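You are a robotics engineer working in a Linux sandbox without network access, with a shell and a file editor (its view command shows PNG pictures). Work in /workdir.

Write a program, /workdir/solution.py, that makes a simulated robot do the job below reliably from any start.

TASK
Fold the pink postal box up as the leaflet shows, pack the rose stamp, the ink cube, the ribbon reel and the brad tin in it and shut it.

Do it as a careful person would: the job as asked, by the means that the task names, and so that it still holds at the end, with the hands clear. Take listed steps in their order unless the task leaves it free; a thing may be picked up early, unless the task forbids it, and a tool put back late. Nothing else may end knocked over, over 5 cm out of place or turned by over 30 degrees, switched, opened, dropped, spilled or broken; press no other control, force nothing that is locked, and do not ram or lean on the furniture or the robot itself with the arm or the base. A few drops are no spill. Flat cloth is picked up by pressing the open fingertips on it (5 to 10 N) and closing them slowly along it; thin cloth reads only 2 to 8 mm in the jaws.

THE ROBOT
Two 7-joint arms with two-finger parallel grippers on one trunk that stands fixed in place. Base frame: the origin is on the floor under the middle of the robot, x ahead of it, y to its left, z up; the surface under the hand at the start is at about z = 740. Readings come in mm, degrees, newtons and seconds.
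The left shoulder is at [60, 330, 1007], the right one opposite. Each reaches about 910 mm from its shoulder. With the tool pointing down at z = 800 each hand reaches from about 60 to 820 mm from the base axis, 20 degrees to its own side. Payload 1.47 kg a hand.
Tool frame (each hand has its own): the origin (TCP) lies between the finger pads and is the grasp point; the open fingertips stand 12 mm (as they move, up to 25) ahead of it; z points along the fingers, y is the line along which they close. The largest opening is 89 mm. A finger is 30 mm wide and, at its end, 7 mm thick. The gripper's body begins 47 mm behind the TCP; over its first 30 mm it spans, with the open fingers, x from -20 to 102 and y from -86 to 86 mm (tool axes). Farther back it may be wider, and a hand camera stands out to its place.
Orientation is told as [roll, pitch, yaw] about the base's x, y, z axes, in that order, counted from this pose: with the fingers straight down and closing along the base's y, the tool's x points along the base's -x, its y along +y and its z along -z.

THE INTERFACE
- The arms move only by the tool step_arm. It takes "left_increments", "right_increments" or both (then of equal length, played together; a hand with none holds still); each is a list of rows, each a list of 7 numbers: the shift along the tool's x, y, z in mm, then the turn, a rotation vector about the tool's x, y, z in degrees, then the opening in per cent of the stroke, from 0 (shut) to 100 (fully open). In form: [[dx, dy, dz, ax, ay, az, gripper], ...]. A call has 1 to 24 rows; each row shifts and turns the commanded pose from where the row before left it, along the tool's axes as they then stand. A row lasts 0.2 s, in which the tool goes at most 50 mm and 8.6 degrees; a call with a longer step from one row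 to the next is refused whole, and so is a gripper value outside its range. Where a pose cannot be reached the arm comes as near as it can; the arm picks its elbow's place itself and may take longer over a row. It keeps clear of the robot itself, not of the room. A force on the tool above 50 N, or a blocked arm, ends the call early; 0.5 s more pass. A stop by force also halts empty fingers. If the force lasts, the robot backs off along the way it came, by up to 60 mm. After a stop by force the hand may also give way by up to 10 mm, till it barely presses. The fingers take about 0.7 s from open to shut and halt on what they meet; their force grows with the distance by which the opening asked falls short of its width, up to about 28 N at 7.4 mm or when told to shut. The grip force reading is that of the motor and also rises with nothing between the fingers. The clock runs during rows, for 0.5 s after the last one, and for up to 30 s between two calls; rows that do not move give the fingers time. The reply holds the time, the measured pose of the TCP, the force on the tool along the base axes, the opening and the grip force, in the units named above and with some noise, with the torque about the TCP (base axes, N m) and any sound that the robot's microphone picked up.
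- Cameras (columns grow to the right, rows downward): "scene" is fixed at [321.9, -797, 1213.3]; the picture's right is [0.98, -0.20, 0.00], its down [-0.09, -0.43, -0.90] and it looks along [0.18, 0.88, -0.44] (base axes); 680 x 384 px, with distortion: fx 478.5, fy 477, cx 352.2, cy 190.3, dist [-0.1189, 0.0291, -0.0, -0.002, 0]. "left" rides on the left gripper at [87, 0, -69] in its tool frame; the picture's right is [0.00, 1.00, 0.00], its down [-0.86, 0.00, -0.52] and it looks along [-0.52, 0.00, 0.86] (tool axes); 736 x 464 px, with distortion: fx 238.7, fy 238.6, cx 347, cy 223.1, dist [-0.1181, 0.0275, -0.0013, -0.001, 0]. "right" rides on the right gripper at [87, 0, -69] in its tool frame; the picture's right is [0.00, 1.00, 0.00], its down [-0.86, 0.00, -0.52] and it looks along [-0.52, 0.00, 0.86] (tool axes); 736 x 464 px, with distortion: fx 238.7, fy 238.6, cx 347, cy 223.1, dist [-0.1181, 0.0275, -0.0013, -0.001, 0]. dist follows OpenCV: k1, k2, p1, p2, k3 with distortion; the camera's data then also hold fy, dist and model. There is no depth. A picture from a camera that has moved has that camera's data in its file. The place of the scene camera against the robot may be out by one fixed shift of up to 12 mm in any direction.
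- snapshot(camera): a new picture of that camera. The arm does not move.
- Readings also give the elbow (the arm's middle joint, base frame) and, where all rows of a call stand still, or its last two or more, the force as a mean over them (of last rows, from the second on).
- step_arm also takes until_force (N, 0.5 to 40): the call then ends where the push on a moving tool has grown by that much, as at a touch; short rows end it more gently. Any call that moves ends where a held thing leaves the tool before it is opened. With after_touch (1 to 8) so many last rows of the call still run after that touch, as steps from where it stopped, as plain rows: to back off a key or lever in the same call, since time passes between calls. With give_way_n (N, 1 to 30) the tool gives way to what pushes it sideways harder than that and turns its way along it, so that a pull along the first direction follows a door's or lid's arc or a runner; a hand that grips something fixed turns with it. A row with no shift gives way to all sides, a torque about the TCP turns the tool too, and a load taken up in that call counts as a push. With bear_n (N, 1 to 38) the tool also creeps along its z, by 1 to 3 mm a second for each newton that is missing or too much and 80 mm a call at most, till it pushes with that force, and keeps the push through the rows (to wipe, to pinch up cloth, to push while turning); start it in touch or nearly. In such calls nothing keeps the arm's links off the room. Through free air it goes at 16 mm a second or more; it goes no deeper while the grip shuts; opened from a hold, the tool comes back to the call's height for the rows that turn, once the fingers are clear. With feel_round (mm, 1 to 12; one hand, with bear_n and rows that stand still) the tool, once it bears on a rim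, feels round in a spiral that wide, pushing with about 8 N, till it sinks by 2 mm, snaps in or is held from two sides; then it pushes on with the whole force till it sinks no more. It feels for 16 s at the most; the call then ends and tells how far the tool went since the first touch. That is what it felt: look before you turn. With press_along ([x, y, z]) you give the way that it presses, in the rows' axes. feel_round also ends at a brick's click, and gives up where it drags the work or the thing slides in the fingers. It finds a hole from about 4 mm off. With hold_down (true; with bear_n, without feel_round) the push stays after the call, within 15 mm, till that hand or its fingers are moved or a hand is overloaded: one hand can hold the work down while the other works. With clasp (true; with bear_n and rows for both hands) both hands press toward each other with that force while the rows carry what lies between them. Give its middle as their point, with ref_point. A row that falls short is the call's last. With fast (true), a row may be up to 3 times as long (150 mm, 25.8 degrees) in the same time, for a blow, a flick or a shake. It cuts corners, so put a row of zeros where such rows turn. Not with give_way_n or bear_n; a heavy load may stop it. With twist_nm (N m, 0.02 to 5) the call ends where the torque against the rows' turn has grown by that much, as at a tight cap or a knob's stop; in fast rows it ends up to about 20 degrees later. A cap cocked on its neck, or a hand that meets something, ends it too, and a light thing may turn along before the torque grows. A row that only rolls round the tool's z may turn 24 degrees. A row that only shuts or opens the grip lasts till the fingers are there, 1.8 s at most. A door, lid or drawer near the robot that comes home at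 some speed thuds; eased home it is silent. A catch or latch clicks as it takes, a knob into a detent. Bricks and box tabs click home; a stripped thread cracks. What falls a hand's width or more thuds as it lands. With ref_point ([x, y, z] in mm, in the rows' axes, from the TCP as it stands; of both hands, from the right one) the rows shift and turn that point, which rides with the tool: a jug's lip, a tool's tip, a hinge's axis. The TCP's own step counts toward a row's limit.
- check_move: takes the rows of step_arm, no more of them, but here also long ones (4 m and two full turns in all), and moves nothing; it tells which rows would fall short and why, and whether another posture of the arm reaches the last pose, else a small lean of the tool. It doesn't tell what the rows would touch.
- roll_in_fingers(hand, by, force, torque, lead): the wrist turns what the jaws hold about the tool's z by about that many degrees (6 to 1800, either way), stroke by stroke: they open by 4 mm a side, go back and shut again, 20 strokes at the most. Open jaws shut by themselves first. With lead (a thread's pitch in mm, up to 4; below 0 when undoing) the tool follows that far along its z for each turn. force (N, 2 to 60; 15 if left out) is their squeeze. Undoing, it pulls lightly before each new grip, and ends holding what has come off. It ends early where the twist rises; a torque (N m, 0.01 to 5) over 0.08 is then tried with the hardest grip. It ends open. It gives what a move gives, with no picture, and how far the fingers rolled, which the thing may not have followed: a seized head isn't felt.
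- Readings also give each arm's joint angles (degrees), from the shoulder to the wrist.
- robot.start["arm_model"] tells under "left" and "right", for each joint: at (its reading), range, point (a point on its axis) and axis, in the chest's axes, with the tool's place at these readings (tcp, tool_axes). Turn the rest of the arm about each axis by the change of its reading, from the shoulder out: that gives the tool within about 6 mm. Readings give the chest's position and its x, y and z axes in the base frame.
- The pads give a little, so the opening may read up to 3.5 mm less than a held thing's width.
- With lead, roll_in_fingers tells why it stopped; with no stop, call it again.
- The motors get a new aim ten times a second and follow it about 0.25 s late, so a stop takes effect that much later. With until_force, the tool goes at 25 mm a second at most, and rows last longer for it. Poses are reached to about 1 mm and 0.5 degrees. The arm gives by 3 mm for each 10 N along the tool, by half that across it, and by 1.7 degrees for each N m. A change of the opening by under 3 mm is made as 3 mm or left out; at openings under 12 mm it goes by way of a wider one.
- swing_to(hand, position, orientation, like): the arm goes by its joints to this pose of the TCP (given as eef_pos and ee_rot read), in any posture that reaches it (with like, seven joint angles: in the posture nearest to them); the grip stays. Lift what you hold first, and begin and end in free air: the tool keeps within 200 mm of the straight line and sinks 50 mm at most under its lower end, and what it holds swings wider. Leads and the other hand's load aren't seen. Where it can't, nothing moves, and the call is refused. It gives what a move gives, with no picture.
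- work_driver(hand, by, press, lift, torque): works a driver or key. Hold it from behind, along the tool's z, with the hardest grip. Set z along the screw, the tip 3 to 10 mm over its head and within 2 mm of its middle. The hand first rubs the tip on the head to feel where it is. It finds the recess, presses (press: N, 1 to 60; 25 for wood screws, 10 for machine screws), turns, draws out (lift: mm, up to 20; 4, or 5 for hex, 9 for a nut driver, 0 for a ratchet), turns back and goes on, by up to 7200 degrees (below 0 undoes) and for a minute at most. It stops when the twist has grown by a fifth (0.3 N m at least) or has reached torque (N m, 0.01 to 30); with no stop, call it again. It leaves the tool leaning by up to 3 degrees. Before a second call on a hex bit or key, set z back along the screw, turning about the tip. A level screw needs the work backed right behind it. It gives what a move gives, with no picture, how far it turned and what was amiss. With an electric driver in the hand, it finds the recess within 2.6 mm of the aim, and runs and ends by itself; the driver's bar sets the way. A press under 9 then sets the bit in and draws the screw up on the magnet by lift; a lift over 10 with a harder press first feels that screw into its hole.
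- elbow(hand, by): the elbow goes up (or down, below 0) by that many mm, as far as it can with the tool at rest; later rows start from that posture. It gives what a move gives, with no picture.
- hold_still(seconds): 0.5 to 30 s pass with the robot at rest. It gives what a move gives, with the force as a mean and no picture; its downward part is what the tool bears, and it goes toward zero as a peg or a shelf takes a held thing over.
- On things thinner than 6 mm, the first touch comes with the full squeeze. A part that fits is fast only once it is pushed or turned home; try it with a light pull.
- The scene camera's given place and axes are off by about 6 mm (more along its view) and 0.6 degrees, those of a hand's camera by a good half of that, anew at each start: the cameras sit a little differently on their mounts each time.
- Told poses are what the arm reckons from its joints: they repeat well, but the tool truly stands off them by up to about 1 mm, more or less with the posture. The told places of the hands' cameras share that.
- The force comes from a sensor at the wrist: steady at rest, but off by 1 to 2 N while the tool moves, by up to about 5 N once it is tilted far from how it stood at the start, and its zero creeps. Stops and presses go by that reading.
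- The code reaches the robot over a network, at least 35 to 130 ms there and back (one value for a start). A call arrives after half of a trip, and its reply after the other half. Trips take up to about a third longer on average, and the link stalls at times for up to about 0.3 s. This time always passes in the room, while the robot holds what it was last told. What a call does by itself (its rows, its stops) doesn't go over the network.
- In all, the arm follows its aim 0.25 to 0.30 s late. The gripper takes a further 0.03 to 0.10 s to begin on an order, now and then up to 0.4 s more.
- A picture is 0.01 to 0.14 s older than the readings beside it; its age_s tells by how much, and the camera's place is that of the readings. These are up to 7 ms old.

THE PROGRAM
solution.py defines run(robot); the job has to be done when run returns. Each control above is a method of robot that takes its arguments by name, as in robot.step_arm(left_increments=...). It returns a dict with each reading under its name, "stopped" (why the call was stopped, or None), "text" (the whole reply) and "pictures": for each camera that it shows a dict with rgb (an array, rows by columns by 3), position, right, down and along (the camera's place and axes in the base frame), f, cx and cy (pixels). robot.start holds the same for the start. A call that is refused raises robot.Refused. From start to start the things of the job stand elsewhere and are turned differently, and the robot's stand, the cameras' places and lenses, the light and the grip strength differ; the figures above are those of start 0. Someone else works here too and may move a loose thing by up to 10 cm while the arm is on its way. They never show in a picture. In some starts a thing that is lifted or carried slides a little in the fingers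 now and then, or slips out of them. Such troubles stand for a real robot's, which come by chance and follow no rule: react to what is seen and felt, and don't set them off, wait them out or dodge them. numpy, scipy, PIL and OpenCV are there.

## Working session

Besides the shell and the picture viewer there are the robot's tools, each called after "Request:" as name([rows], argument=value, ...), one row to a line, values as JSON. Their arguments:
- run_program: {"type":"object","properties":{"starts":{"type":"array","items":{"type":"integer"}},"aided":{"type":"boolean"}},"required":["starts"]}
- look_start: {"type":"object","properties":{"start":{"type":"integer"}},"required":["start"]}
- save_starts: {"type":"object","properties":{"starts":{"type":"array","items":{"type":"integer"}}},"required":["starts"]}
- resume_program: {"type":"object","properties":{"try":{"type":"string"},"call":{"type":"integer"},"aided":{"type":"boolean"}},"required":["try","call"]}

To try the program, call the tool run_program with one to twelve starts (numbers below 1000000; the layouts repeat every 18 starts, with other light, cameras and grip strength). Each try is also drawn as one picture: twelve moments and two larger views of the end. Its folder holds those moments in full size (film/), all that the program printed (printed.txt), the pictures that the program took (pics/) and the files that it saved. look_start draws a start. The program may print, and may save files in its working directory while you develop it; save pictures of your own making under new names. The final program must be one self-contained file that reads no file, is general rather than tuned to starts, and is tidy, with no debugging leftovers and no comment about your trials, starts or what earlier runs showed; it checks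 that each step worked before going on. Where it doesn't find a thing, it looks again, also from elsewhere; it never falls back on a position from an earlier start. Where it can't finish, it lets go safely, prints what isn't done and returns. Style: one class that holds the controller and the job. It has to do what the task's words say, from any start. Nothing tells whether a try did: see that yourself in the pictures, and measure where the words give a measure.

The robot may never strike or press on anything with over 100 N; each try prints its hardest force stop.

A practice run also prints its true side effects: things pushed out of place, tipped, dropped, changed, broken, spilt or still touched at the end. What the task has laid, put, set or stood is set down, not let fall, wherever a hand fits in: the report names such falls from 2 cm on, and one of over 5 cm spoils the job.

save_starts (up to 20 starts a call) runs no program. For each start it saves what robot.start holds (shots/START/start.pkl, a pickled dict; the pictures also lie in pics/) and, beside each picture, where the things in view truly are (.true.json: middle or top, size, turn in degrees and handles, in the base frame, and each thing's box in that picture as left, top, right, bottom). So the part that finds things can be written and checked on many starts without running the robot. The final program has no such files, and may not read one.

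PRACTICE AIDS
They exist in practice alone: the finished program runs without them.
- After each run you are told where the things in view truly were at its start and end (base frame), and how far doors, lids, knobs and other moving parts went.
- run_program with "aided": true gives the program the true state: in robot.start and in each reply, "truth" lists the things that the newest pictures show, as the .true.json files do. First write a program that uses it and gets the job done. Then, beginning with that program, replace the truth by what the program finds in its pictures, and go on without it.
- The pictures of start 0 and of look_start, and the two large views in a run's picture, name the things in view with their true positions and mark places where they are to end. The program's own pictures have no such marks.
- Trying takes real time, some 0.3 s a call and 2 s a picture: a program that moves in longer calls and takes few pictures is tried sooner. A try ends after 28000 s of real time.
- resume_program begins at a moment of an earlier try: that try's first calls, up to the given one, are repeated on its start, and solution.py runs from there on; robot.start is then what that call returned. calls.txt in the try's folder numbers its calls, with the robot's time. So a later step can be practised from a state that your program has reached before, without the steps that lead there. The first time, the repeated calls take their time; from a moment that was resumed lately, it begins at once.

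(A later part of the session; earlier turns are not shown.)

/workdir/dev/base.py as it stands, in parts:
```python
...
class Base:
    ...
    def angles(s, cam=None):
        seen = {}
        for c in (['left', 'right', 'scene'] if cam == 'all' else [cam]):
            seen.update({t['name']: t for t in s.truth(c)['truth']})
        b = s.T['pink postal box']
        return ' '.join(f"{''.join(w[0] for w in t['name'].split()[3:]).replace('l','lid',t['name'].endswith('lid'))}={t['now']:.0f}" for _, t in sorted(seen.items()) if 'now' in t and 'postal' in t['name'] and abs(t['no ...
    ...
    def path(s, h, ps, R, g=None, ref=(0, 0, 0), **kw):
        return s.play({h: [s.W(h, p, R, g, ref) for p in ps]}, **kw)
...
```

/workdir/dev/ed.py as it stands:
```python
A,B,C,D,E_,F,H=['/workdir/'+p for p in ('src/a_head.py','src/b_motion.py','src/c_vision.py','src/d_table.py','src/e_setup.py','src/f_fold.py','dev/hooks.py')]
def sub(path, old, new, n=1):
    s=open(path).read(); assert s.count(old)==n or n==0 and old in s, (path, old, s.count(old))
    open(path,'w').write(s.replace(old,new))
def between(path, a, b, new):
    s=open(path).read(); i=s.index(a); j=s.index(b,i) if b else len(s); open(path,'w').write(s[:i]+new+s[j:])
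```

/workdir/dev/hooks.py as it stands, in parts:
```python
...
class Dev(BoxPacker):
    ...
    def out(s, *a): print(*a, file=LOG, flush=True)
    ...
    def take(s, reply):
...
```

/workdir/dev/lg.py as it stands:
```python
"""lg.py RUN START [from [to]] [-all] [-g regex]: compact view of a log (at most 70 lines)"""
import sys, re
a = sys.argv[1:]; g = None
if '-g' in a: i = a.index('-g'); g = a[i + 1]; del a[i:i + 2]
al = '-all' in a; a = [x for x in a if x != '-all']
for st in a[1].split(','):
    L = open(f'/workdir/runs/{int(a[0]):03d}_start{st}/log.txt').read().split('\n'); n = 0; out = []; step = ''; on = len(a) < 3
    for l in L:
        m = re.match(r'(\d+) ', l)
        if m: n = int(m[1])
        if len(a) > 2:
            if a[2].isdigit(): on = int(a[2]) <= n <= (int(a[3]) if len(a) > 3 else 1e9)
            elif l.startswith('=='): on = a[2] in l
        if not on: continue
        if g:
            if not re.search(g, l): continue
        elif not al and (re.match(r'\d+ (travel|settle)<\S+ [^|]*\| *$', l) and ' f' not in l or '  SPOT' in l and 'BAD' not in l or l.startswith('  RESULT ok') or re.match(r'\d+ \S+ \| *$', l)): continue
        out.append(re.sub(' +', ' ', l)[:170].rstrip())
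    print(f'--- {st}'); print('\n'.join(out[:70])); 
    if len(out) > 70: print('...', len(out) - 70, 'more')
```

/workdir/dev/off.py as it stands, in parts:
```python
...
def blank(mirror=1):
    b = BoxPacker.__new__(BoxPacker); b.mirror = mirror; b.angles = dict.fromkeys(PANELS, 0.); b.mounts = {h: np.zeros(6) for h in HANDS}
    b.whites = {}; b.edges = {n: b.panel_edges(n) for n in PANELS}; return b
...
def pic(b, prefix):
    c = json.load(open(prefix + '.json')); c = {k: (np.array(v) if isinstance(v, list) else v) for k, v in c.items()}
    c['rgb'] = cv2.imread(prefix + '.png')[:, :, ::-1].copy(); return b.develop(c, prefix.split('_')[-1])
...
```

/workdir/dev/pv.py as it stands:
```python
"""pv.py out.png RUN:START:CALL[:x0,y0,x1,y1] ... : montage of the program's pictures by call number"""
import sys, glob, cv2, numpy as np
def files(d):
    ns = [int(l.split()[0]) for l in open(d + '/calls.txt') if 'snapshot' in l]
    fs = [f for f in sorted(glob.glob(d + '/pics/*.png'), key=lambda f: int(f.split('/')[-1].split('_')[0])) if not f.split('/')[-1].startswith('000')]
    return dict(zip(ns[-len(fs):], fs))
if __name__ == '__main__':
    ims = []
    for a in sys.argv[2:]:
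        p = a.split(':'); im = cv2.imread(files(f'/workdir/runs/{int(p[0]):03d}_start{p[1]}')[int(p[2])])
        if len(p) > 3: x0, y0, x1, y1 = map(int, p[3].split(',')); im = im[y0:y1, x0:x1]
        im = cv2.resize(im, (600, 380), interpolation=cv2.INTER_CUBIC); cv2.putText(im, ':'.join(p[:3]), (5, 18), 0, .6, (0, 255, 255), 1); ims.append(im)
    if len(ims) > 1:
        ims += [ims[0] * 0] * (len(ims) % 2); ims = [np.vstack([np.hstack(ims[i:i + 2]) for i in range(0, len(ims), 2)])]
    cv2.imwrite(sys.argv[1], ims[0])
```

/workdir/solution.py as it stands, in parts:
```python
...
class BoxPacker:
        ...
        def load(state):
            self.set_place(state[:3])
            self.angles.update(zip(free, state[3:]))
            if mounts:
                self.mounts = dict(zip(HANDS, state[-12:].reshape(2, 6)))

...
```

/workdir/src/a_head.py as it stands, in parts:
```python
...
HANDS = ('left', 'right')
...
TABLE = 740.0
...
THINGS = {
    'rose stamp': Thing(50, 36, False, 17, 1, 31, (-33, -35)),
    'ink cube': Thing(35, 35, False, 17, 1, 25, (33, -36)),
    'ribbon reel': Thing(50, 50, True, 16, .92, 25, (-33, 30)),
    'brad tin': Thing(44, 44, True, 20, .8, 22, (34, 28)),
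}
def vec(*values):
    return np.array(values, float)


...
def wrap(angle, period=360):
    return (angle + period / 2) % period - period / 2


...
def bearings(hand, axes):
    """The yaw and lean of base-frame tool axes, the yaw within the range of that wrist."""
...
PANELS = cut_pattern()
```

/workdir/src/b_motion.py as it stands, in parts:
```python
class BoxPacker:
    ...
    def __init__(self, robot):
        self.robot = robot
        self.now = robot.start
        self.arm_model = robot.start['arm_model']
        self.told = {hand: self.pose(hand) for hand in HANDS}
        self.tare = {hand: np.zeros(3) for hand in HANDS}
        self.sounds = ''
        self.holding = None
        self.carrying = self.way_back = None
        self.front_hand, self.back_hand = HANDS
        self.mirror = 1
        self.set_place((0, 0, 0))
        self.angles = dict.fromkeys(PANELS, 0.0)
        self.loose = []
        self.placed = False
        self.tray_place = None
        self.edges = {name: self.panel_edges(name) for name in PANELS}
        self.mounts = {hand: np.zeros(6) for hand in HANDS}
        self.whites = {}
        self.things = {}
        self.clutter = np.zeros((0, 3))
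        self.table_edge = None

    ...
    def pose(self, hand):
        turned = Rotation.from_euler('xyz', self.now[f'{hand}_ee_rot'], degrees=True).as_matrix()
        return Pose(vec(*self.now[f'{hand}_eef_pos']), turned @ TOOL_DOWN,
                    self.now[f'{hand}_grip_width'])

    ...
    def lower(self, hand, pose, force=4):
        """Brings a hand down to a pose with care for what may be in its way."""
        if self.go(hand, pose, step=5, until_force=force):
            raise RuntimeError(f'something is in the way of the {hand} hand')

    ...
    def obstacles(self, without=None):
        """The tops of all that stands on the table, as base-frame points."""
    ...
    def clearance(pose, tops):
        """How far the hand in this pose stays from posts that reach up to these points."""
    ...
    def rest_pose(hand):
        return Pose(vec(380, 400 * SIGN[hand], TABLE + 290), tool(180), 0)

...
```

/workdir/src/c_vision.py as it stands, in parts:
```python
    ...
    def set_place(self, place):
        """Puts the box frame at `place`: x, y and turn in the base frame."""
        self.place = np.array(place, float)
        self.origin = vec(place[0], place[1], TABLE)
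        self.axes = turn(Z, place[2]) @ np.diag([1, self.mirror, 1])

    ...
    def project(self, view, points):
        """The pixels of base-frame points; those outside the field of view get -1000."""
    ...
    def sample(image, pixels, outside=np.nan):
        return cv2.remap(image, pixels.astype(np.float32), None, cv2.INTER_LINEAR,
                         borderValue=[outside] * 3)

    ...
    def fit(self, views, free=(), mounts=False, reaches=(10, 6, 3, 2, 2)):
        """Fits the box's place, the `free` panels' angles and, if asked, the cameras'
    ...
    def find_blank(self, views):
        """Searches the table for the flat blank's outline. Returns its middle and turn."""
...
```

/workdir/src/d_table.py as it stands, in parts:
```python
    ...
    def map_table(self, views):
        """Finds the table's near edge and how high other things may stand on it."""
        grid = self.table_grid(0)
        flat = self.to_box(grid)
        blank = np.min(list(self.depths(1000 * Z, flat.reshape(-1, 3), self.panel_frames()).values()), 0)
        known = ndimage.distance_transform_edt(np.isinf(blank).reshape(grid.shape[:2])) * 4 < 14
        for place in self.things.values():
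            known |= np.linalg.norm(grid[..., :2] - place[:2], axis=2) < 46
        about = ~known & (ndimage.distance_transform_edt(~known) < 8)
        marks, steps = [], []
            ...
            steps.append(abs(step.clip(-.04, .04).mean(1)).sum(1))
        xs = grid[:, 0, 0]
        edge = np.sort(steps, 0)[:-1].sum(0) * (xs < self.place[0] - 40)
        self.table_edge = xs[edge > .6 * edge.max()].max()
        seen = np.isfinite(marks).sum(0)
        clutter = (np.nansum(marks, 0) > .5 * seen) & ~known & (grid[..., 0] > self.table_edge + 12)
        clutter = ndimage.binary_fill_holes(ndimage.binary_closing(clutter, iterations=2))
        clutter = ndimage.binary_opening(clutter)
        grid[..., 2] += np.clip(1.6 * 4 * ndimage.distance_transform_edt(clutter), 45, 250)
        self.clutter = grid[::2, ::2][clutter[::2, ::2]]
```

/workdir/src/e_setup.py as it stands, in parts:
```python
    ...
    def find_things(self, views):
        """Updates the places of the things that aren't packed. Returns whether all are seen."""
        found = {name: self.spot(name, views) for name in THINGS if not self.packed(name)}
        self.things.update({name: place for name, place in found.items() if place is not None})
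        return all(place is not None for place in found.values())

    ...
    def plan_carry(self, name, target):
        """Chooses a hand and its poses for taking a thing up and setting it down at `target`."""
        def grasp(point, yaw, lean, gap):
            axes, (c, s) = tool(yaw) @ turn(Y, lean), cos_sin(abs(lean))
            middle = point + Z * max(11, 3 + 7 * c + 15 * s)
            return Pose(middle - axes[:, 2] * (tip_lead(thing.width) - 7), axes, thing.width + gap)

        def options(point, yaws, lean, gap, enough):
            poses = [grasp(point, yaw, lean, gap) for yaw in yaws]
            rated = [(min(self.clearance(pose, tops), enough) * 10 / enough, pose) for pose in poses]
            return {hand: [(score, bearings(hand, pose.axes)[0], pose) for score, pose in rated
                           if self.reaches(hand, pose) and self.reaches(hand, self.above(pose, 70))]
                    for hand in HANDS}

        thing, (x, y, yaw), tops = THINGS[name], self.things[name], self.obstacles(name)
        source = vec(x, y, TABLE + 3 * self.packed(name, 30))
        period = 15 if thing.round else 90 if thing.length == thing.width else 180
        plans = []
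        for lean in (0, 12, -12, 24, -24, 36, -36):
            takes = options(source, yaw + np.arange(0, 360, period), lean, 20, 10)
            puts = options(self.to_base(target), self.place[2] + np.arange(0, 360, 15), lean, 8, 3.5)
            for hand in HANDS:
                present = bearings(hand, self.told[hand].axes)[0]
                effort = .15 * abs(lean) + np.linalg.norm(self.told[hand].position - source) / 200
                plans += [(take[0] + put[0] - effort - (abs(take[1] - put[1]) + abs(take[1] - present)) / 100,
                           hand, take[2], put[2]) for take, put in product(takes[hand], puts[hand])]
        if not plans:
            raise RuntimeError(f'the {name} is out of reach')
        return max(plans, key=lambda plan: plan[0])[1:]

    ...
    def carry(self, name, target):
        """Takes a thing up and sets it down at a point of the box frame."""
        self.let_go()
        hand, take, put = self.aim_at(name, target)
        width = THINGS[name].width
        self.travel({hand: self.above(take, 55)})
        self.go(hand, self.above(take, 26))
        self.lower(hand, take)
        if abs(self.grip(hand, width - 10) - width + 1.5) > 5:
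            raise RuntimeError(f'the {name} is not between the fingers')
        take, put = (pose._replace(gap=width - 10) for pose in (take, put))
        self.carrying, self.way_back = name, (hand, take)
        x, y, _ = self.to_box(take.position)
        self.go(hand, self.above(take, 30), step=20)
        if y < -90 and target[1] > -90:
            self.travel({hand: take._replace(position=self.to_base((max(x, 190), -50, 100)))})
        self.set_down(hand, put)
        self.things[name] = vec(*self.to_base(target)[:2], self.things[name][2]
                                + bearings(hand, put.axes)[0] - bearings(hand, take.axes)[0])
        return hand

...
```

```bash
cd /workdir; python3 dev/pv.py pics/v.png 84:3:363 84:3:386 84:3:381 84:3:382; python3 dev/lg.py 084 3 360 367 -all | cut -c1-150;  python3 dev/lg.py 084 3 433 440 -all | cut -c1-150; grep -E "^(36[4-7]|43[4-8]) " runs/084_start3/joints.txt
```

```text
--- 3
361 travel<aim_at:921 F244.0,128.4,62.0 g56 |
362 travel<aim_at:921 |
 SPOT 363 ink cube [ 653.5 -150. 81. ] [654.0, -149.0, 750.0] 173.0 tilt 0
364 travel<carry:936 |
365 travel<carry:936 F242.5,128.6,61.5 g56 |
366 carry:937 F243.9,127.8,34.5 g56 |
367 lower<carry:938 F243.7,127.5,14.2 g56 | STOP touch
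 SNAG something is in the way of the right hand
 BACKOFF
--- 3
434 travel<carry:936 F241.8,128.4,61.9 g55 |
435 travel<carry:936 |
436 carry:937 F241.7,129.6,32.2 g55 |
437 lower<carry:938 F242.0,129.2,7.4 g55 |
438 grip<carry:939 F242.0,128.8,4.7 g35 |
439 carry:944 F241.6,129.4,34.1 g35 |
440 travel<set_down:955 F33.6,-37.2,71.1 g35 |
364 645 travel<carry:936 [17, -32, -23, 134, -12, 77, 0] [24, 38, -9, 88, 7, 55, 22]
365 646 travel<carry:936 [17, -32, -23, 134, -12, 77, 0] [24, 38, -9, 88, 7, 55, 22]
366 647 carry:937 [17, -32, -23, 134, -12, 77, 0] [24, 40, -9, 89, 7, 51, 22]
367 649 lower<carry:938 [17, -32, -23, 134, -12, 77, 0] [24, 42, -8, 89, 7, 49, 22]
434 772 travel<carry:936 [31, -37, -33, 133, -19, 79, 7] [52, 49, -49, 86, 40, 64, 4]
435 773 travel<carry:936 [31, -37, -33, 133, -19, 79, 7] [52, 49, -49, 86, 40, 64, 4]
436 774 carry:937 [31, -37, -33, 133, -19, 79, 7] [52, 52, -48, 87, 43, 60, 2]
437 776 lower<carry:938 [31, -37, -33, 133, -19, 79, 7] [51, 54, -47, 87, 44, 57, 2]
438 778 grip<carry:939 [31, -37, -33, 133, -19, 79, 7] [51, 54, -46, 87, 44, 58, 1]
```

View /workdir/pics/v.png

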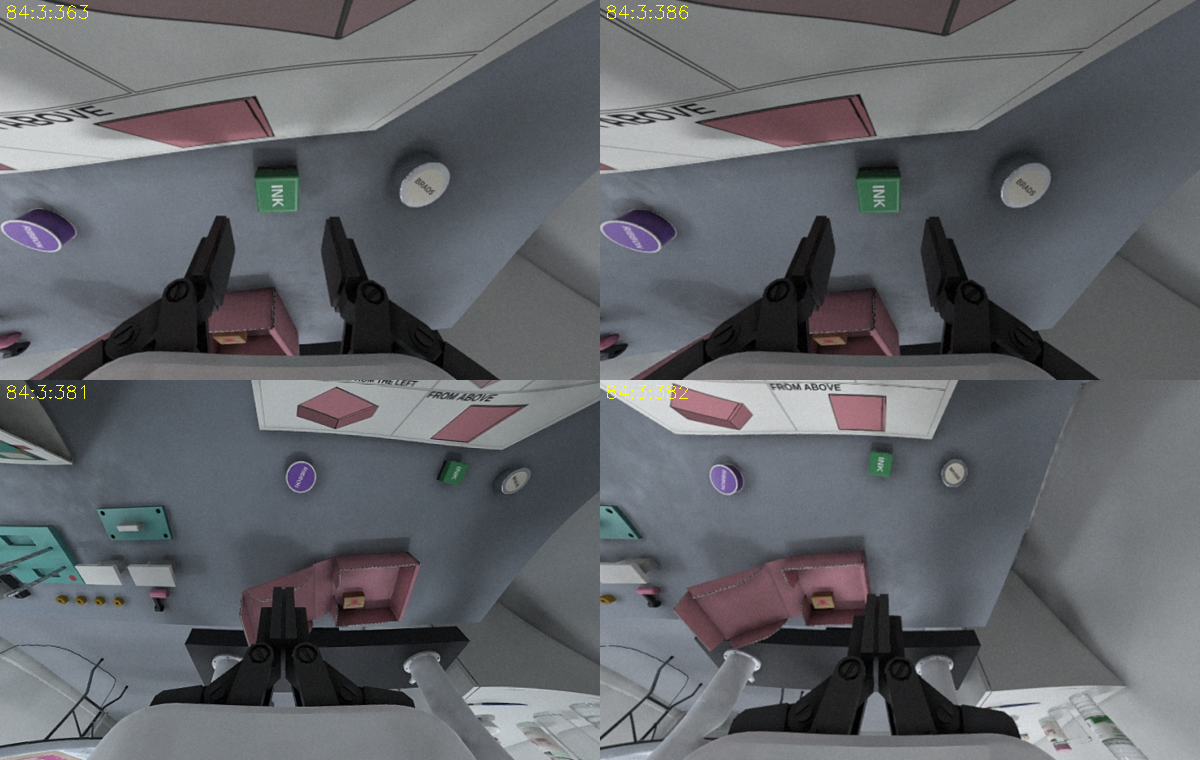

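```bash
cd /workdir; cat > /tmp/q.py <<'E'
import sys, json, pickle, numpy as np
sys.path.insert(0,'/workdir/dev'); sys.path.insert(0,'/workdir')
from pv import files
import solution as S
np.set_printoptions(suppress=True, precision=2, linewidth=200)
fs = files('/workdir/runs/084_start3')
for n in (363, 386, 409, 433):
    j = json.load(open(fs[n][:-4] + '.json')); print(n, np.array(j['position']), np.array(j['along']), np.array(j['right']))
st = pickle.loads(pickle.load(open('/workdir/runs/084_start3/states.pkl','rb'))['pack the ink cube'][1])
c = st['clutter']; m = (abs(c[:,1]+150) < 6) & (c[:,0] > 660); print(c[m])
T = pickle.load(open('/workdir/shots/3/start.pkl','rb')) if False else None
import glob
for f in glob.glob('/workdir/shots/3/**/*.true.json', recursive=True)[:3]:
    for t in json.load(open(f)):
        if 'leaflet' in t['name']: print(t); break
E
python3 /tmp/q.py; grep -n -B1 -A3 "^36[67] " runs/084_start3/log.txt | cut -c1-200
```

```text
363 [ 740.5 -164.2  892.3] [-0.51  0.08 -0.85] [-0.16 -0.99  0.  ]
386 [ 740.4 -162.8  892.3] [-0.51  0.08 -0.86] [-0.16 -0.99  0.  ]
409 [ 741.  -163.7  892.2] [-0.51  0.09 -0.85] [-0.16 -0.99 -0.  ]
433 [ 740.4 -164.7  893.5] [-0.51  0.08 -0.86] [-0.16 -0.99  0.  ]
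[[ 708.   -152.    785.  ]
 [ 716.   -152.    785.  ]
 [ 724.   -152.    785.  ]
 [ 732.   -152.    785.  ]
 [ 740.   -152.    785.  ]
 [ 748.   -152.    785.  ]
 [ 756.   -152.    785.25]
 [ 764.   -152.    794.31]
 [ 772.   -152.    788.74]
 [ 780.   -152.    785.  ]
 [ 788.   -152.    785.  ]
 [ 796.   -152.    785.  ]
 [ 804.   -152.    785.  ]
 [ 812.   -152.    785.  ]
 [ 820.   -152.    785.  ]
 [ 828.   -152.    785.  ]
 [ 836.   -152.    785.  ]
 [ 844.   -152.    785.  ]
 [ 852.   -152.    785.  ]
 [ 860.   -152.    785.25]
 [ 868.   -152.    794.31]
 [ 876.   -152.    803.36]
 [ 884.   -152.    812.41]
 [ 892.   -152.    804.  ]
 [ 900.   -152.    791.2 ]
 [ 908.   -152.    785.  ]
 [ 916.   -152.    785.  ]
 [ 924.   -152.    785.  ]]
385-365 travel<carry:936 F242.5,128.6,61.5 g56 |  
386:366 carry:937 F243.9,127.8,34.5 g56 |  
387:367 lower<carry:938 F243.7,127.5,14.2 g56 |  STOP touch
388-  SNAG something is in the way of the right hand
389-  BACKOFF
390-368 back_off:1424 |  Traceback (most recent call last):
  File "/tmp/q.py", line 15, in <module>
    if 'leaflet' in t['name']: print(t); break
                    ~^^^^^^^^
TypeError: string indices must be integers, not 'str'
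```

```bash
cd /workdir; grep -h -o '"name": "postal box leaflet"[^}]*' shots/3/pics/*.true.json | head -2 | cut -c1-300; python3 - <<'E'
import json,glob
f=glob.glob('/workdir/shots/3/pics/*scene*.true.json')[0]; j=json.load(open(f)); print(type(j), list(j)[:5] if isinstance(j,dict) else '')
for k,v in j.items():
    if isinstance(v,list):
        for t in v:
            if isinstance(t,dict) and 'leaflet' in t.get('name',''): print(t)
E
cat dev/tt.py | head -30
```

```text
<class 'dict'> ['time_s', 'things']
"""tt.py RUN[,RUN] [show=START:CALL,...] : replays recorded looks with the present tracker"""
import sys, os; sys.path.insert(0, '/workdir/dev')
os.environ['OMP_NUM_THREADS'] = os.environ['OPENBLAS_NUM_THREADS'] = '1'
from off import *
from pv import files
from multiprocessing import Pool
def short(n): return {'front': 'fw', 'rim': 'wt', 'inner': 'iw', 'back': 'bw', 'lid': 'lid', 'flap': 'fl', 'near': 'N', 'far': 'F'}.get(n) or n[0].upper() + ''.join(w[0] for w in n.split()[1:])
TRAY = [n for n in PANELS if n in ('front', 'rim', 'inner', 'near', 'far') or 'ear' in n.split()]
def setup(d, L):
    b = blank(L['mirror']); b.mounts = dict(L['mounts']); b.whites = dict(L['whites']); b.angles = dict(L['angles']); b.loose = list(L['creased']); b.set_place(L['place'])
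    if 'back' in b.loose + list(L['unsure']): b.loose = [n for n in b.loose if n not in TRAY]; b.angles.update(dict.fromkeys(TRAY, 90))
    F = files(d); views = [pic(b, F[n][:-4]) for n, h in L['pics']]
    for v, p in zip(views, L.get('poses', [])): v['poses'] = p
    return b, views, [n for n in L['unsure'] if n not in TRAY or 'back' not in b.loose + list(L['unsure'])]
def one(a):
    d, L = a; b, views, unsure = setup(d, L); err = ''
    try: b.track(views, unsure)
    except RuntimeError as e: err = 'FAIL'
    if L['true_place'] is None: return None
    e = b.place - L['true_place']; e[2] = wrap(e[2])
    return d[-12:].split('_')[0][-2:] + ':' + d.split('start')[1], L['pics'][-1][0], L['where'].split(':')[0], e, {n: (b.angles[n], b.angles[n] - L['true_angles'][n], n in unsure) for n in b.loose if n in L['true_angles']}, b.cover(views), err
if __name__ == '__main__':
    jobs = [(d, L) for r in sys.argv[1].split(',') for d in sorted(glob.glob(f'/workdir/runs/{int(r):03d}_start*')) if os.path.exists(d + '/looks.pkl') for L in pickle.load(open(d + '/looks.pkl', 'rb'))]
    o = dict(a.split('=') for a in sys.argv[2:])
    if 'show' in o:
        ims = []
        for s in o['show'].split(','):
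            st, n = s.split(':'); d, L = [(d, L) for d, L in jobs if d.endswith('start' + st) and L['pics'][-1][0] == int(n)][0]
            b, views, unsure = setup(d, L)
            try: b.track(views, unsure)
```

```bash
cd /workdir; cat dev/off.py | head -40; python3 - <<'E'
import json,glob
for s in range(18):
  for f in glob.glob(f'/workdir/shots/{s}/pics/*.true.json'):
    L=[t for t in json.load(open(f))['things'] if 'leaflet' in t['name']]
    if L: print(s, [(t['name'][:10], t['centre'], t['yaw'], t.get('size'), t.get('tilt')) for t in L][:1]); break
E
```

```text
"""offline helpers: build the class from src without a robot"""
import sys, glob, json, pickle, numpy as np, cv2
np.set_printoptions(suppress=True, precision=2, linewidth=220)
sys.path.insert(0, '/workdir/dev')
from reach import lay
def source():
    fs = sorted(glob.glob('/workdir/src/[a-z]_*.py'))
    return ''.join(open(f).read() for f in fs)
ns = {}
src = source()
if 'class ' not in src: src = src.replace("PANELS = cut_pattern()\n\n\n", "PANELS = cut_pattern()\nclass BoxPacker:\n    pass\n")
exec(compile(src, 'job', 'exec'), ns); globals().update({k: v for k, v in ns.items() if not k.startswith('__')})
def blank(mirror=1):
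    b = BoxPacker.__new__(BoxPacker); b.mirror = mirror; b.angles = dict.fromkeys(PANELS, 0.); b.mounts = {h: np.zeros(6) for h in HANDS}
    b.whites = {}; b.edges = {n: b.panel_edges(n) for n in PANELS}; return b
PIV = {'right side': (-81.5, 0), 'left side': (81.5, 0), 'front wall': (0, 81.5), 'wall top': (0, 132.6), 'inner wall': (0, 139.4), 'back wall': (0, -81.5), 'lid': (0, -132.6), 'lid flap': (0, -285.5)}
def true_place(T):
    """least squares pose (unmirrored yaw) from the flat blank's rounded pivots"""
    P = np.array([(0, 0)] + [p for n, p in PIV.items() if 'pink postal box ' + n in T]); Q = np.array([T['pink postal box']['centre'][:2]] + [T['pink postal box ' + n]['pivot'][:2] for n in PIV if 'pink postal box ' + n in T])
    p, q = P - P.mean(0), Q - Q.mean(0); a = np.arctan2((p[:, 0] * q[:, 1] - p[:, 1] * q[:, 0]).sum(), (p * q).sum())
    return np.array([*(Q.mean(0) - turn(Z, np.degrees(a))[:2, :2] @ P.mean(0)), np.degrees(a)])
def overlay(b, v, reach=3, scale=1):
    im = cv2.resize(v['rgb'][:, :, ::-1], None, fx=scale, fy=scale, interpolation=cv2.INTER_CUBIC).copy()
    P = lambda p: tuple(int(round((c + .5) * scale - .5)) for c in p)
    for p in b.borders(v)[2]: cv2.circle(im, P(p), scale // 2, (255, 0, 0), -1)
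    for p in b.match(v, reach)[2]: cv2.circle(im, P(p), scale // 2, (0, 255, 0), -1)
    return im
def pic(b, prefix):
    c = json.load(open(prefix + '.json')); c = {k: (np.array(v) if isinstance(v, list) else v) for k, v in c.items()}
    c['rgb'] = cv2.imread(prefix + '.png')[:, :, ::-1].copy(); return b.develop(c, prefix.split('_')[-1])
def survey(k, run='060'):
    b = blank(); vs = [b.develop(v, v['hand']) for v in pickle.load(open(f'/workdir/runs/{run}_start{k}/views.pkl', 'rb'))]
    b.set_place(b.find_blank(vs[:2])); n = b.fit(vs, mounts=True, reaches=(14, 10, 6, 4, 3, 2, 2)); return b, vs, n
```

```bash
cd /workdir; cat > dev/hm.py <<'E'
"""hm.py out.png RUN:START ... : clutter height maps from recorded surveys"""
import sys, os; sys.path.insert(0, '/workdir/dev')
os.environ['OMP_NUM_THREADS'] = os.environ['OPENBLAS_NUM_THREADS'] = '1'
from off import *
from pv import files
from multiprocessing import Pool
def surveyed(a):
    r, s = a.split(':'); F = files(f'/workdir/runs/{int(r):03d}_start{s}'); b = blank(); b.things = {}; b.tray_place = None
    views = [pic(b, F[n][:-4]) for n in sorted(F)[:8]]
    place = b.find_blank(views[:2]); rev = abs(wrap(place[2])) > 90; b.mirror = -1 if rev else 1
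    b.set_place((*place[:2], wrap(place[2] + 180 * rev))); b.fit(views, mounts=True, reaches=(14, 10, 6, 4, 3, 2, 2)); b.find_things(views); b.map_table(views)
    return b, views
def one(a):
    b, views = surveyed(a); im = np.full((105, 180, 3), 40, np.uint8)
    ij = lambda p: (104 - int((p[0] - 100) / 8), 179 - int((p[1] + 720) / 8))
    col = cv2.applyColorMap(np.arange(256, dtype=np.uint8)[None], cv2.COLORMAP_JET)[0]
    for p in b.clutter: im[ij(p)] = col[int(p[2] - TABLE)]
    for p in b.things.values(): cv2.circle(im, ij(p)[::-1], 3, (255, 255, 255), -1)
    im = cv2.resize(im, None, fx=1.8, fy=1.8, interpolation=cv2.INTER_NEAREST); cv2.putText(im, a, (220, 180), 0, .5, (0, 255, 255), 1); return im
if __name__ == '__main__':
    ims = Pool(8).map(one, sys.argv[2:]); ims += [ims[0] * 0] * (-len(ims) % 4)
    cv2.imwrite(sys.argv[1], np.vstack([np.hstack(ims[i:i + 4]) for i in range(0, len(ims), 4)]))
E
S="77:108 77:109 84:2 84:3 67:4 68:41 84:6 67:7 67:8 84:9 77:100 77:101 77:102 77:103 77:104 77:105 77:106 77:107 68:39 68:42"; echo $S > dev/surveys.txt; time python3 dev/hm.py pics/v.png $S
```

```text
real	0m45.915s
user	1m27.940s
sys	0m1.998s
```

View /workdir/pics/v.png

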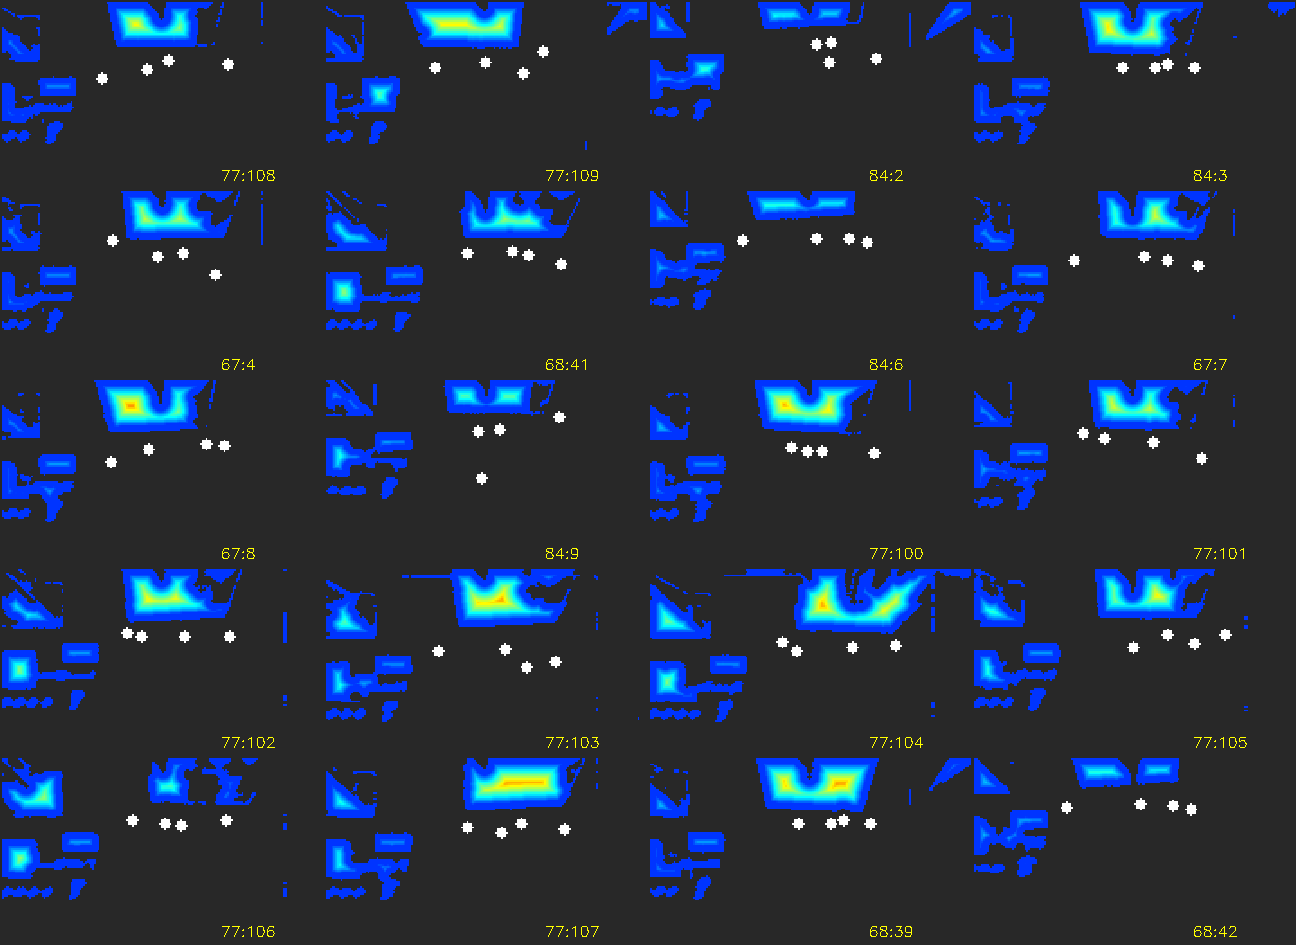

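```bash
cd /workdir; cat > /tmp/q.py <<'E'
import sys; sys.path.insert(0,'/workdir/dev')
from off import *
from pv import files
from scipy.optimize import least_squares
F = files('/workdir/runs/084_start3'); b = blank()
v1, v2 = pic(b, F[363][:-4]), pic(b, F[382][:-4]); k = 736/600
for p, q in (((258,97),(286,15)), ((274,137),(285,49)), ((97,125),(229,16)), ((175,147),(237,48)), ((375,130),(334,58))):
    r = least_squares(lambda P: np.r_[b.project(v1, P) - np.array(p)*k, b.project(v2, P) - np.array(q)*k], [730,-130,780.]); print(r.x, np.abs(r.fun).max())
E
python3 /tmp/q.py
```

```text
[ 733.42 -154.91  825.25] 0.1601239560459362
[ 702.38 -152.75  772.29] 1.3858517232844179
[735.28 -87.05 819.57] 1.0399519551766616
[705.53 -82.41 767.45] 0.989833121363688
[ 690.47 -227.57  751.03] 3.804674222784115
```

```bash
cd /workdir; cat > dev/leaf.py <<'E'
"""leaf.py : plane of the leaflet by plane sweep, against the mask's foot"""
import sys; sys.path.insert(0,'/workdir/dev')
from hm import *
from scipy.optimize import minimize
def plane(b, views):
    c = b.clutter; far = c[(c[:, 0] > max(p[0] for p in b.things.values())) & (c[:, 1] < 300) & (c[:, 1] > -420)]
    yc = np.median(far[far[:, 0] < np.percentile(far[:, 0], 30), 1]); foot = np.median([far[far[:, 1] == y, 0].min() for y in set(far[:, 1]) if abs(y - yc) < 120])
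    z, y = np.mgrid[20:200:3., -150:150:3.]
    ims = [cv2.GaussianBlur(v['pink'], (0, 0), 1.5) for v in views]
    def cost(p):
        g = np.stack([p[0] + z * p[1] / 100 + y * p[2] / 100, y + yc, z + TABLE], -1); m = np.array([b.sample(i, b.project(v, g)) for i, v in zip(ims, views)])
        ok = np.isfinite(m).sum(0) > 1; return np.nanvar(m[:, ok], 0).mean() / np.nanvar(m[:, ok])
    p0 = min(((x, s, 0) for x in foot + np.arange(-40, 20, 5) for s in (30, 45, 60, 75)), key=cost)
    r = minimize(cost, p0, method='Nelder-Mead', options=dict(initial_simplex=np.r_[[p0], p0 + np.eye(3) * 4], xatol=.2, fatol=1e-4)); return foot, yc, r.x, r.fun
def job(a):
    b, views = surveyed(a); foot, yc, p, c = plane(b, views); return a, foot, yc, p, c, max(q[0] for q in b.things.values())
if __name__ == '__main__':
    R = Pool(8).map(job, open('/workdir/dev/surveys.txt').read().split()); pickle.dump(R, open('/workdir/dev/leaf.pkl', 'wb'))
    for r in R: print(r[0], 'mask foot', r[1], 'y', r[2], 'plane', r[3], 'cost %.2f' % r[4], 'things to', r[5])
E
python3 dev/leaf.py 2>&1 | grep -v Warn
```

```text
77:108 mask foot 732.0 y 16.0 plane [728.14  61.12  -0.49] cost 0.15 things to 673.0
77:109 mask foot 732.0 y 64.0 plane [719.41  81.32  -2.35] cost 0.14 things to 712.0
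84:2 mask foot 820.0 y 48.0 plane [ 188.81 1913.39 -184.66] cost 0.07 things to 751.0
84:3 mask foot 700.0 y 4.0 plane [700.04  51.66   2.7 ] cost 0.10 things to 655.0
67:4 mask foot 724.0 y -56.0 plane [715.59  61.38   0.93] cost 0.11 things to 709.0
68:41 mask foot 724.0 y -128.0 plane [719.11  61.01  -1.18] cost 0.13 things to 667.0
84:6 mask foot 812.0 y 68.0 plane [694.2  267.12 -41.08] cost 0.30 things to 721.0
67:7 mask foot 724.0 y -80.0 plane [718.23  60.41   2.83] cost 0.14 things to 643.0
67:8 mask foot 700.0 y 64.0 plane [702.23  53.31  -5.23] cost 0.11 things to 649.0
84:9 mask foot 788.0 y -32.0 plane [819.69  57.65 -57.91] cost 0.12 things to 766.0
77:100 mask foot 700.0 y 0.0 plane [696.1   66.34   6.06] cost 0.11 things to 631.0
77:101 mask foot 716.0 y -24.0 plane [714.17  60.19   0.68] cost 0.10 things to 694.0
77:102 mask foot 700.0 y -48.0 plane [702.57  57.63  -6.  ] cost 0.12 things to 646.0
77:103 mask foot 684.0 y -88.0 plane [677.77  59.24  -4.03] cost 0.15 things to 574.0
77:104 mask foot 652.0 y -184.0 plane [649.6   56.38   2.81] cost 0.04 things to 610.0
77:105 mask foot 716.0 y -64.0 plane [708.57  60.06   0.56] cost 0.14 things to 643.0
77:106 mask foot 732.0 y -116.0 plane [730.49  48.14   5.68] cost 0.07 things to 655.0
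77:107 mask foot 708.0 y -112.0 plane [705.84  58.88  -6.59] cost 0.11 things to 643.0
68:39 mask foot 700.0 y -36.0 plane [694.81  59.87   4.38] cost 0.09 things to 655.0
68:42 mask foot 804.0 y 80.0 plane [814.59  31.15  -3.55] cost 0.25 things to 724.0
```

```bash
cd /workdir
cat > dev/lc.py <<'E'
"""true clearance of planned takes to the leaflet plane"""
import sys; sys.path.insert(0,'/workdir/dev')
from hm import *
R = {r[0]: r for r in pickle.load(open('/workdir/dev/leaf.pkl', 'rb'))}
def job(a):
    b, views = surveyed(a); _, foot, yc, p, c, _ = R[a]
    good = abs(p[0] - foot) < 14 and abs(p[2]) < 8; x0 = (p[0] + (p[1] - 58) * .9) if good else foot - 4; k = p[2] / 100 * good
    z, y = np.mgrid[0:266:4., -195:195:4.]; board = np.stack([x0 + .58 * z + k * y, y + yc, z + TABLE], -1).reshape(-1, 3)
    b.now = {'chest position': vec(0, 0, 1007)}; b.told = {h: b.rest_pose(h) for h in HANDS}
    b.set_place((420, 0, 0)); b.tray_place = b.place; b.angles = dict.fromkeys(PANELS, 90.); b.angles.update(floor=0, back=30, lid=0, flap=65); s = ''
    for n, t in THINGS.items():
        try: h, take, put = b.plan_carry(n, vec(*t.berth, 3)); br = bearings(h, take.axes); s += f" | {h[0]} yaw{br[0]:4.0f} lean{np.hypot(*br[1:]):3.0f} model{b.clearance(take, b.obstacles(n)):4.0f} true{b.clearance(take, board):4.0f}"
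        except RuntimeError as e: s += ' | ' + str(e)
    return f'{a:7s}' + s
if __name__ == '__main__': print('\n'.join(Pool(8).map(job, list(R))))
E
python3 dev/lc.py 2>&1 | grep -v Warn > /tmp/old.txt
cd dev; python3 - <<'E'
from ed import *
sub(D, '''        """Finds the table's near edge and how high other things may stand on it."""''',
 '''        """Finds the table's near edge and how high other things may stand on it. What
        stands beyond the four things is taken for the foot of a steep board, like the leaflet."""''')
sub(D, '''        grid[..., 2] += np.clip(1.6 * 4 * ndimage.distance_transform_edt(clutter), 45, 250)
        self.clutter = grid[::2, ::2][clutter[::2, ::2]]''',
'''        beyond = grid[..., 0] > max(place[0] for place in self.things.values())
        board = ndimage.maximum_filter(np.maximum.accumulate(clutter & beyond).cumsum(0), (3, 11))
        depth = 4 * np.maximum(ndimage.distance_transform_edt(clutter), board)
        grid[..., 2] += np.clip(1.7 * depth, 45 * clutter, 260)
        self.clutter = grid[::2, ::2][depth[::2, ::2] > 0]''')
E
cd ..; python3 dev/lc.py 2>&1 | grep -v Warn > /tmp/new.txt; python3 - <<'E'
for a,b in zip(open('/tmp/old.txt'),open('/tmp/new.txt')):
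    for i,(p,q) in enumerate(zip(a.strip().split('|')[1:],b.strip().split('|')[1:])):
        if 'true' not in p+q or 'true' not in q or min(int(p.split('true')[1]),int(q.split('true')[1]))<10 or p.split('model')[0]!=q.split('model')[0] or int(q.split('model')[1][:4])<8: print(a[:7],i,p,'->',q)
E
python3 dev/hm.py pics/v.png $(cat dev/surveys.txt)
```

```text
77:109  1  l yaw 144 lean  0 model  15 true  19  ->  l yaw 234 lean  0 model  13 true  27 
84:3    1  r yaw -99 lean 24 model   5 true   1  ->  r yaw -99 lean 24 model   4 true   1 
67:4    1  l yaw 189 lean  0 model  13 true  12  ->  l yaw  99 lean  0 model  18 true  24 
68:41   1  r yaw-252 lean 12 model   8 true  11  ->  r yaw-252 lean  0 model   6 true  10 
67:8    2  r yaw-225 lean 12 model  11 true  28  ->  r yaw-240 lean 12 model  10 true  29 
84:9    0  l yaw 171 lean 12 model -11 true  50  ->  l yaw 171 lean 12 model -11 true  50 
84:9    3  r yaw-180 lean 12 model  12 true  31 ->  r yaw-105 lean 12 model  17 true  22
77:100  0  l yaw 171 lean  0 model  12 true  15  ->  l yaw 171 lean 12 model  12 true  32 
77:101  0  l yaw 252 lean  0 model  17 true  12  ->  l yaw 252 lean 12 model   6 true  23 
77:102  0  l yaw 198 lean  0 model   5 true   7  ->  l yaw 198 lean 12 model   6 true  22 
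77:102  1  l yaw 108 lean  0 model  13 true   9  ->  l yaw 108 lean  0 model   3 true   9 
77:102  2  r yaw-225 lean 12 model  12 true  11  ->  r yaw-255 lean 12 model  10 true  16 
77:103  2  r yaw-180 lean 24 model  -8 true  50  ->  r yaw-180 lean 24 model  -8 true  50 
77:104  0  l yaw 144 lean  0 model  14 true  28  ->  l yaw 144 lean 12 model  14 true  43 
77:105  0  r yaw-189 lean  0 model  14 true  11  ->  r yaw-189 lean 12 model  21 true  27 
77:107  1  l yaw 189 lean  0 model  27 true  11  ->  l yaw  99 lean  0 model  18 true  23 
68:39   1  r yaw -99 lean  0 model  -1 true   0  ->  r yaw -99 lean  0 model  -1 true   0 multiprocessing.pool.RemoteTraceback: 
"""
Traceback (most recent call last):
  File "/workdir/dev/hm.py", line 17, in one
    for p in b.clutter: im[ij(p)] = col[int(p[2] - TABLE)]
                                    ~~~^^^^^^^^^^^^^^^^^^^
IndexError: index 258 is out of bounds for axis 0 with size 256
"""

The above exception was the direct cause of the following exception:

Traceback (most recent call last):
  File "/workdir/dev/hm.py", line 21, in <module>
    ims = Pool(8).map(one, sys.argv[2:]); ims += [ims[0] * 0] * (-len(ims) % 4)
IndexError: index 258 is out of bounds for axis 0 with size 256
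```

View /workdir/pics/v.png

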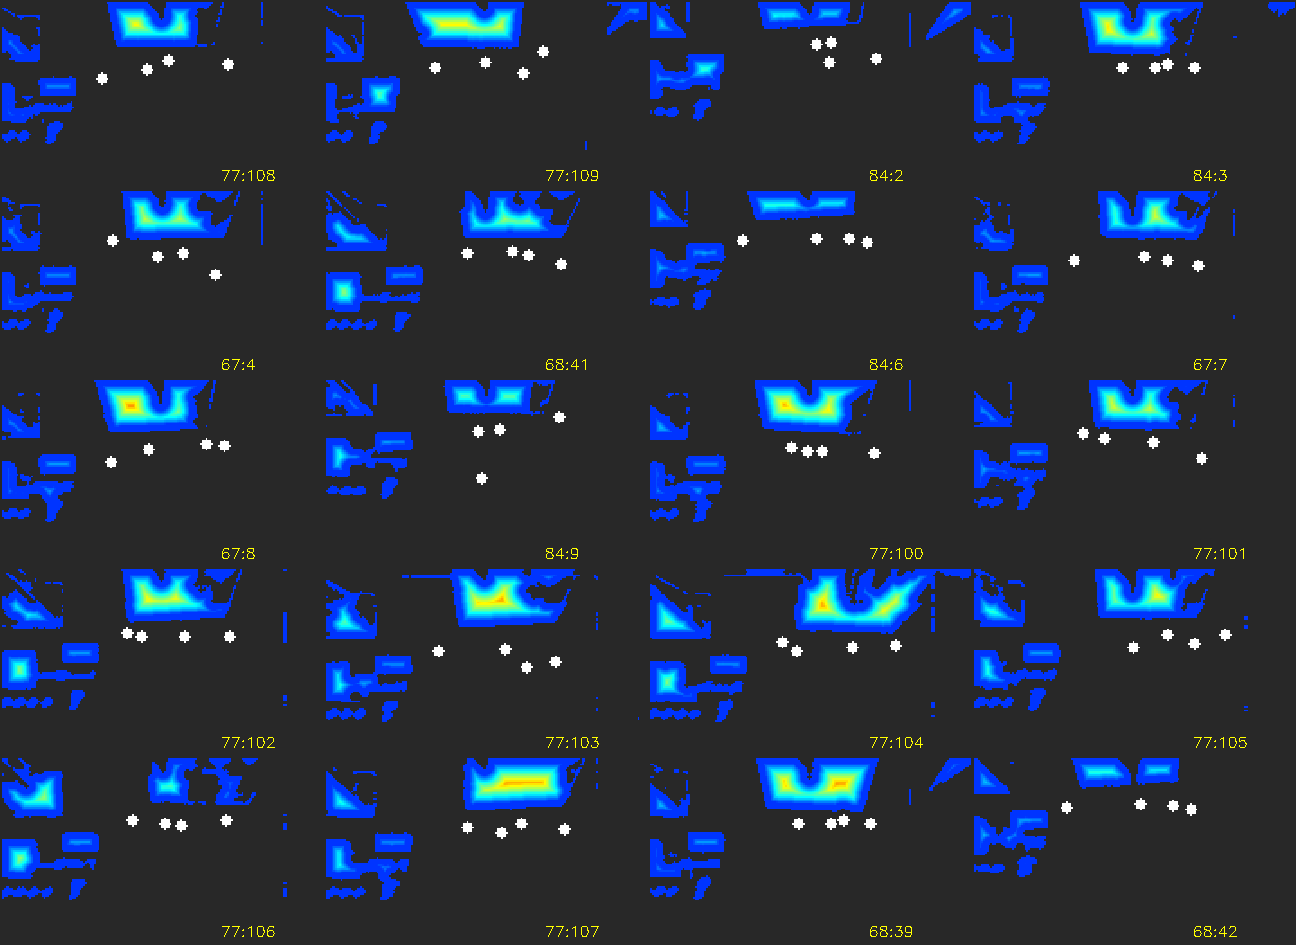

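```bash
cd /workdir/dev; python3 - <<'E'
from ed import *
sub('/workdir/dev/hm.py', 'col[int(p[2] - TABLE)]', 'col[min(255, int(p[2] - TABLE))]')
sub('/workdir/dev/lc.py', 'b.tray_place = b.place;', 'b.tray_place = b.place; b.blocked = [];')
sub(A, "        self.carrying = self.way_back = None\n", "        self.carrying = self.way_back = None\n        self.blocked = []\n")
sub(E_, '''        def options(point, yaws, lean, gap, enough):
            poses = [grasp(point, yaw, lean, gap) for yaw in yaws]
            rated = [(min(self.clearance(pose, tops), enough) * 10 / enough, pose) for pose in poses]
''', '''        def options(point, yaws, lean, gap, enough, blocked=()):
            poses = [grasp(point, yaw, lean, gap) for yaw in yaws]
            rated = [(min(self.clearance(pose, tops), enough) * 10 / enough
                      - 6 * sum(abs(pose.axes - axes).max() < .3 for axes in blocked), pose) for pose in poses]
''')
sub(E_, "lean, 20, 10)", "lean, 20, 10, self.blocked)")
sub(E_, '''        """Chooses a hand and its poses for taking a thing up and setting it down at `target`."""''',
'''        """Chooses a hand and its poses for taking a thing up and setting it down at `target`.
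        Ways of taking it in which the hand has met something are shunned."""''')
sub(E_, '''        self.lower(hand, take)
''', '''        self.blocked.append(take.axes)
        self.lower(hand, take)
        self.blocked.clear()
''')
E
cd ..; python3 dev/hm.py pics/v.png $(cat dev/surveys.txt); python3 dev/lg.py 084 9 52 78 | cut -c1-170
```

```text
--- 9
53 withdraw<let_go:1043 F27.2,84.3,84.5 |
 PLACE [445. 0. 0.] edge 352.0 from [ 536.4 -225.8 -17.2]
54 park:398 K-96.7,-211.0,265.2 |
60 carry:937 F-106.2,218.3,33.1 g56 |
61 lower<carry:938 F-107.8,219.0,7.2 g56 |
62 grip<carry:939 F-106.7,218.1,4.6 g36 |
63 carry:944 F-107.2,219.0,34.2 g36 |
66 set_down:958 F-62.9,422.0,21.1 f1,-1,4 g30 |
67 set_down:959 F-62.8,421.5,20.9 g26 | STOP in row 1 (left hand): the held thing left the tool; the commanded pose i
 SNAG stopped in row 1 (left hand): the held thing left the tool; the commanded pose is now the measured one
 BACKOFF
69 withdraw<back_off:1427 K-97.3,-210.3,355.6 |
71 grip<back_off:1426 F-62.7,421.5,27.7 g71 |
72 withdraw<back_off:1427 F-63.2,421.9,117.2 g71 |
73 park:398 F-334.8,551.6,265.3 |
74 park:398 K-98.8,-212.7,265.7 |Traceback (most recent call last):
  File "<stdin>", line 4, in <module>
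  File "/workdir/dev/ed.py", line 3, in sub
    s=open(path).read(); assert s.count(old)==n or n==0 and old in s, (path, old, s.count(old))
                                ^^^^^^^^^^^^^^^^^^^^^^^^^^^^^^^^^^^^
AssertionError: ('/workdir/src/a_head.py', '        self.carrying = self.way_back = None\n', 0)
```

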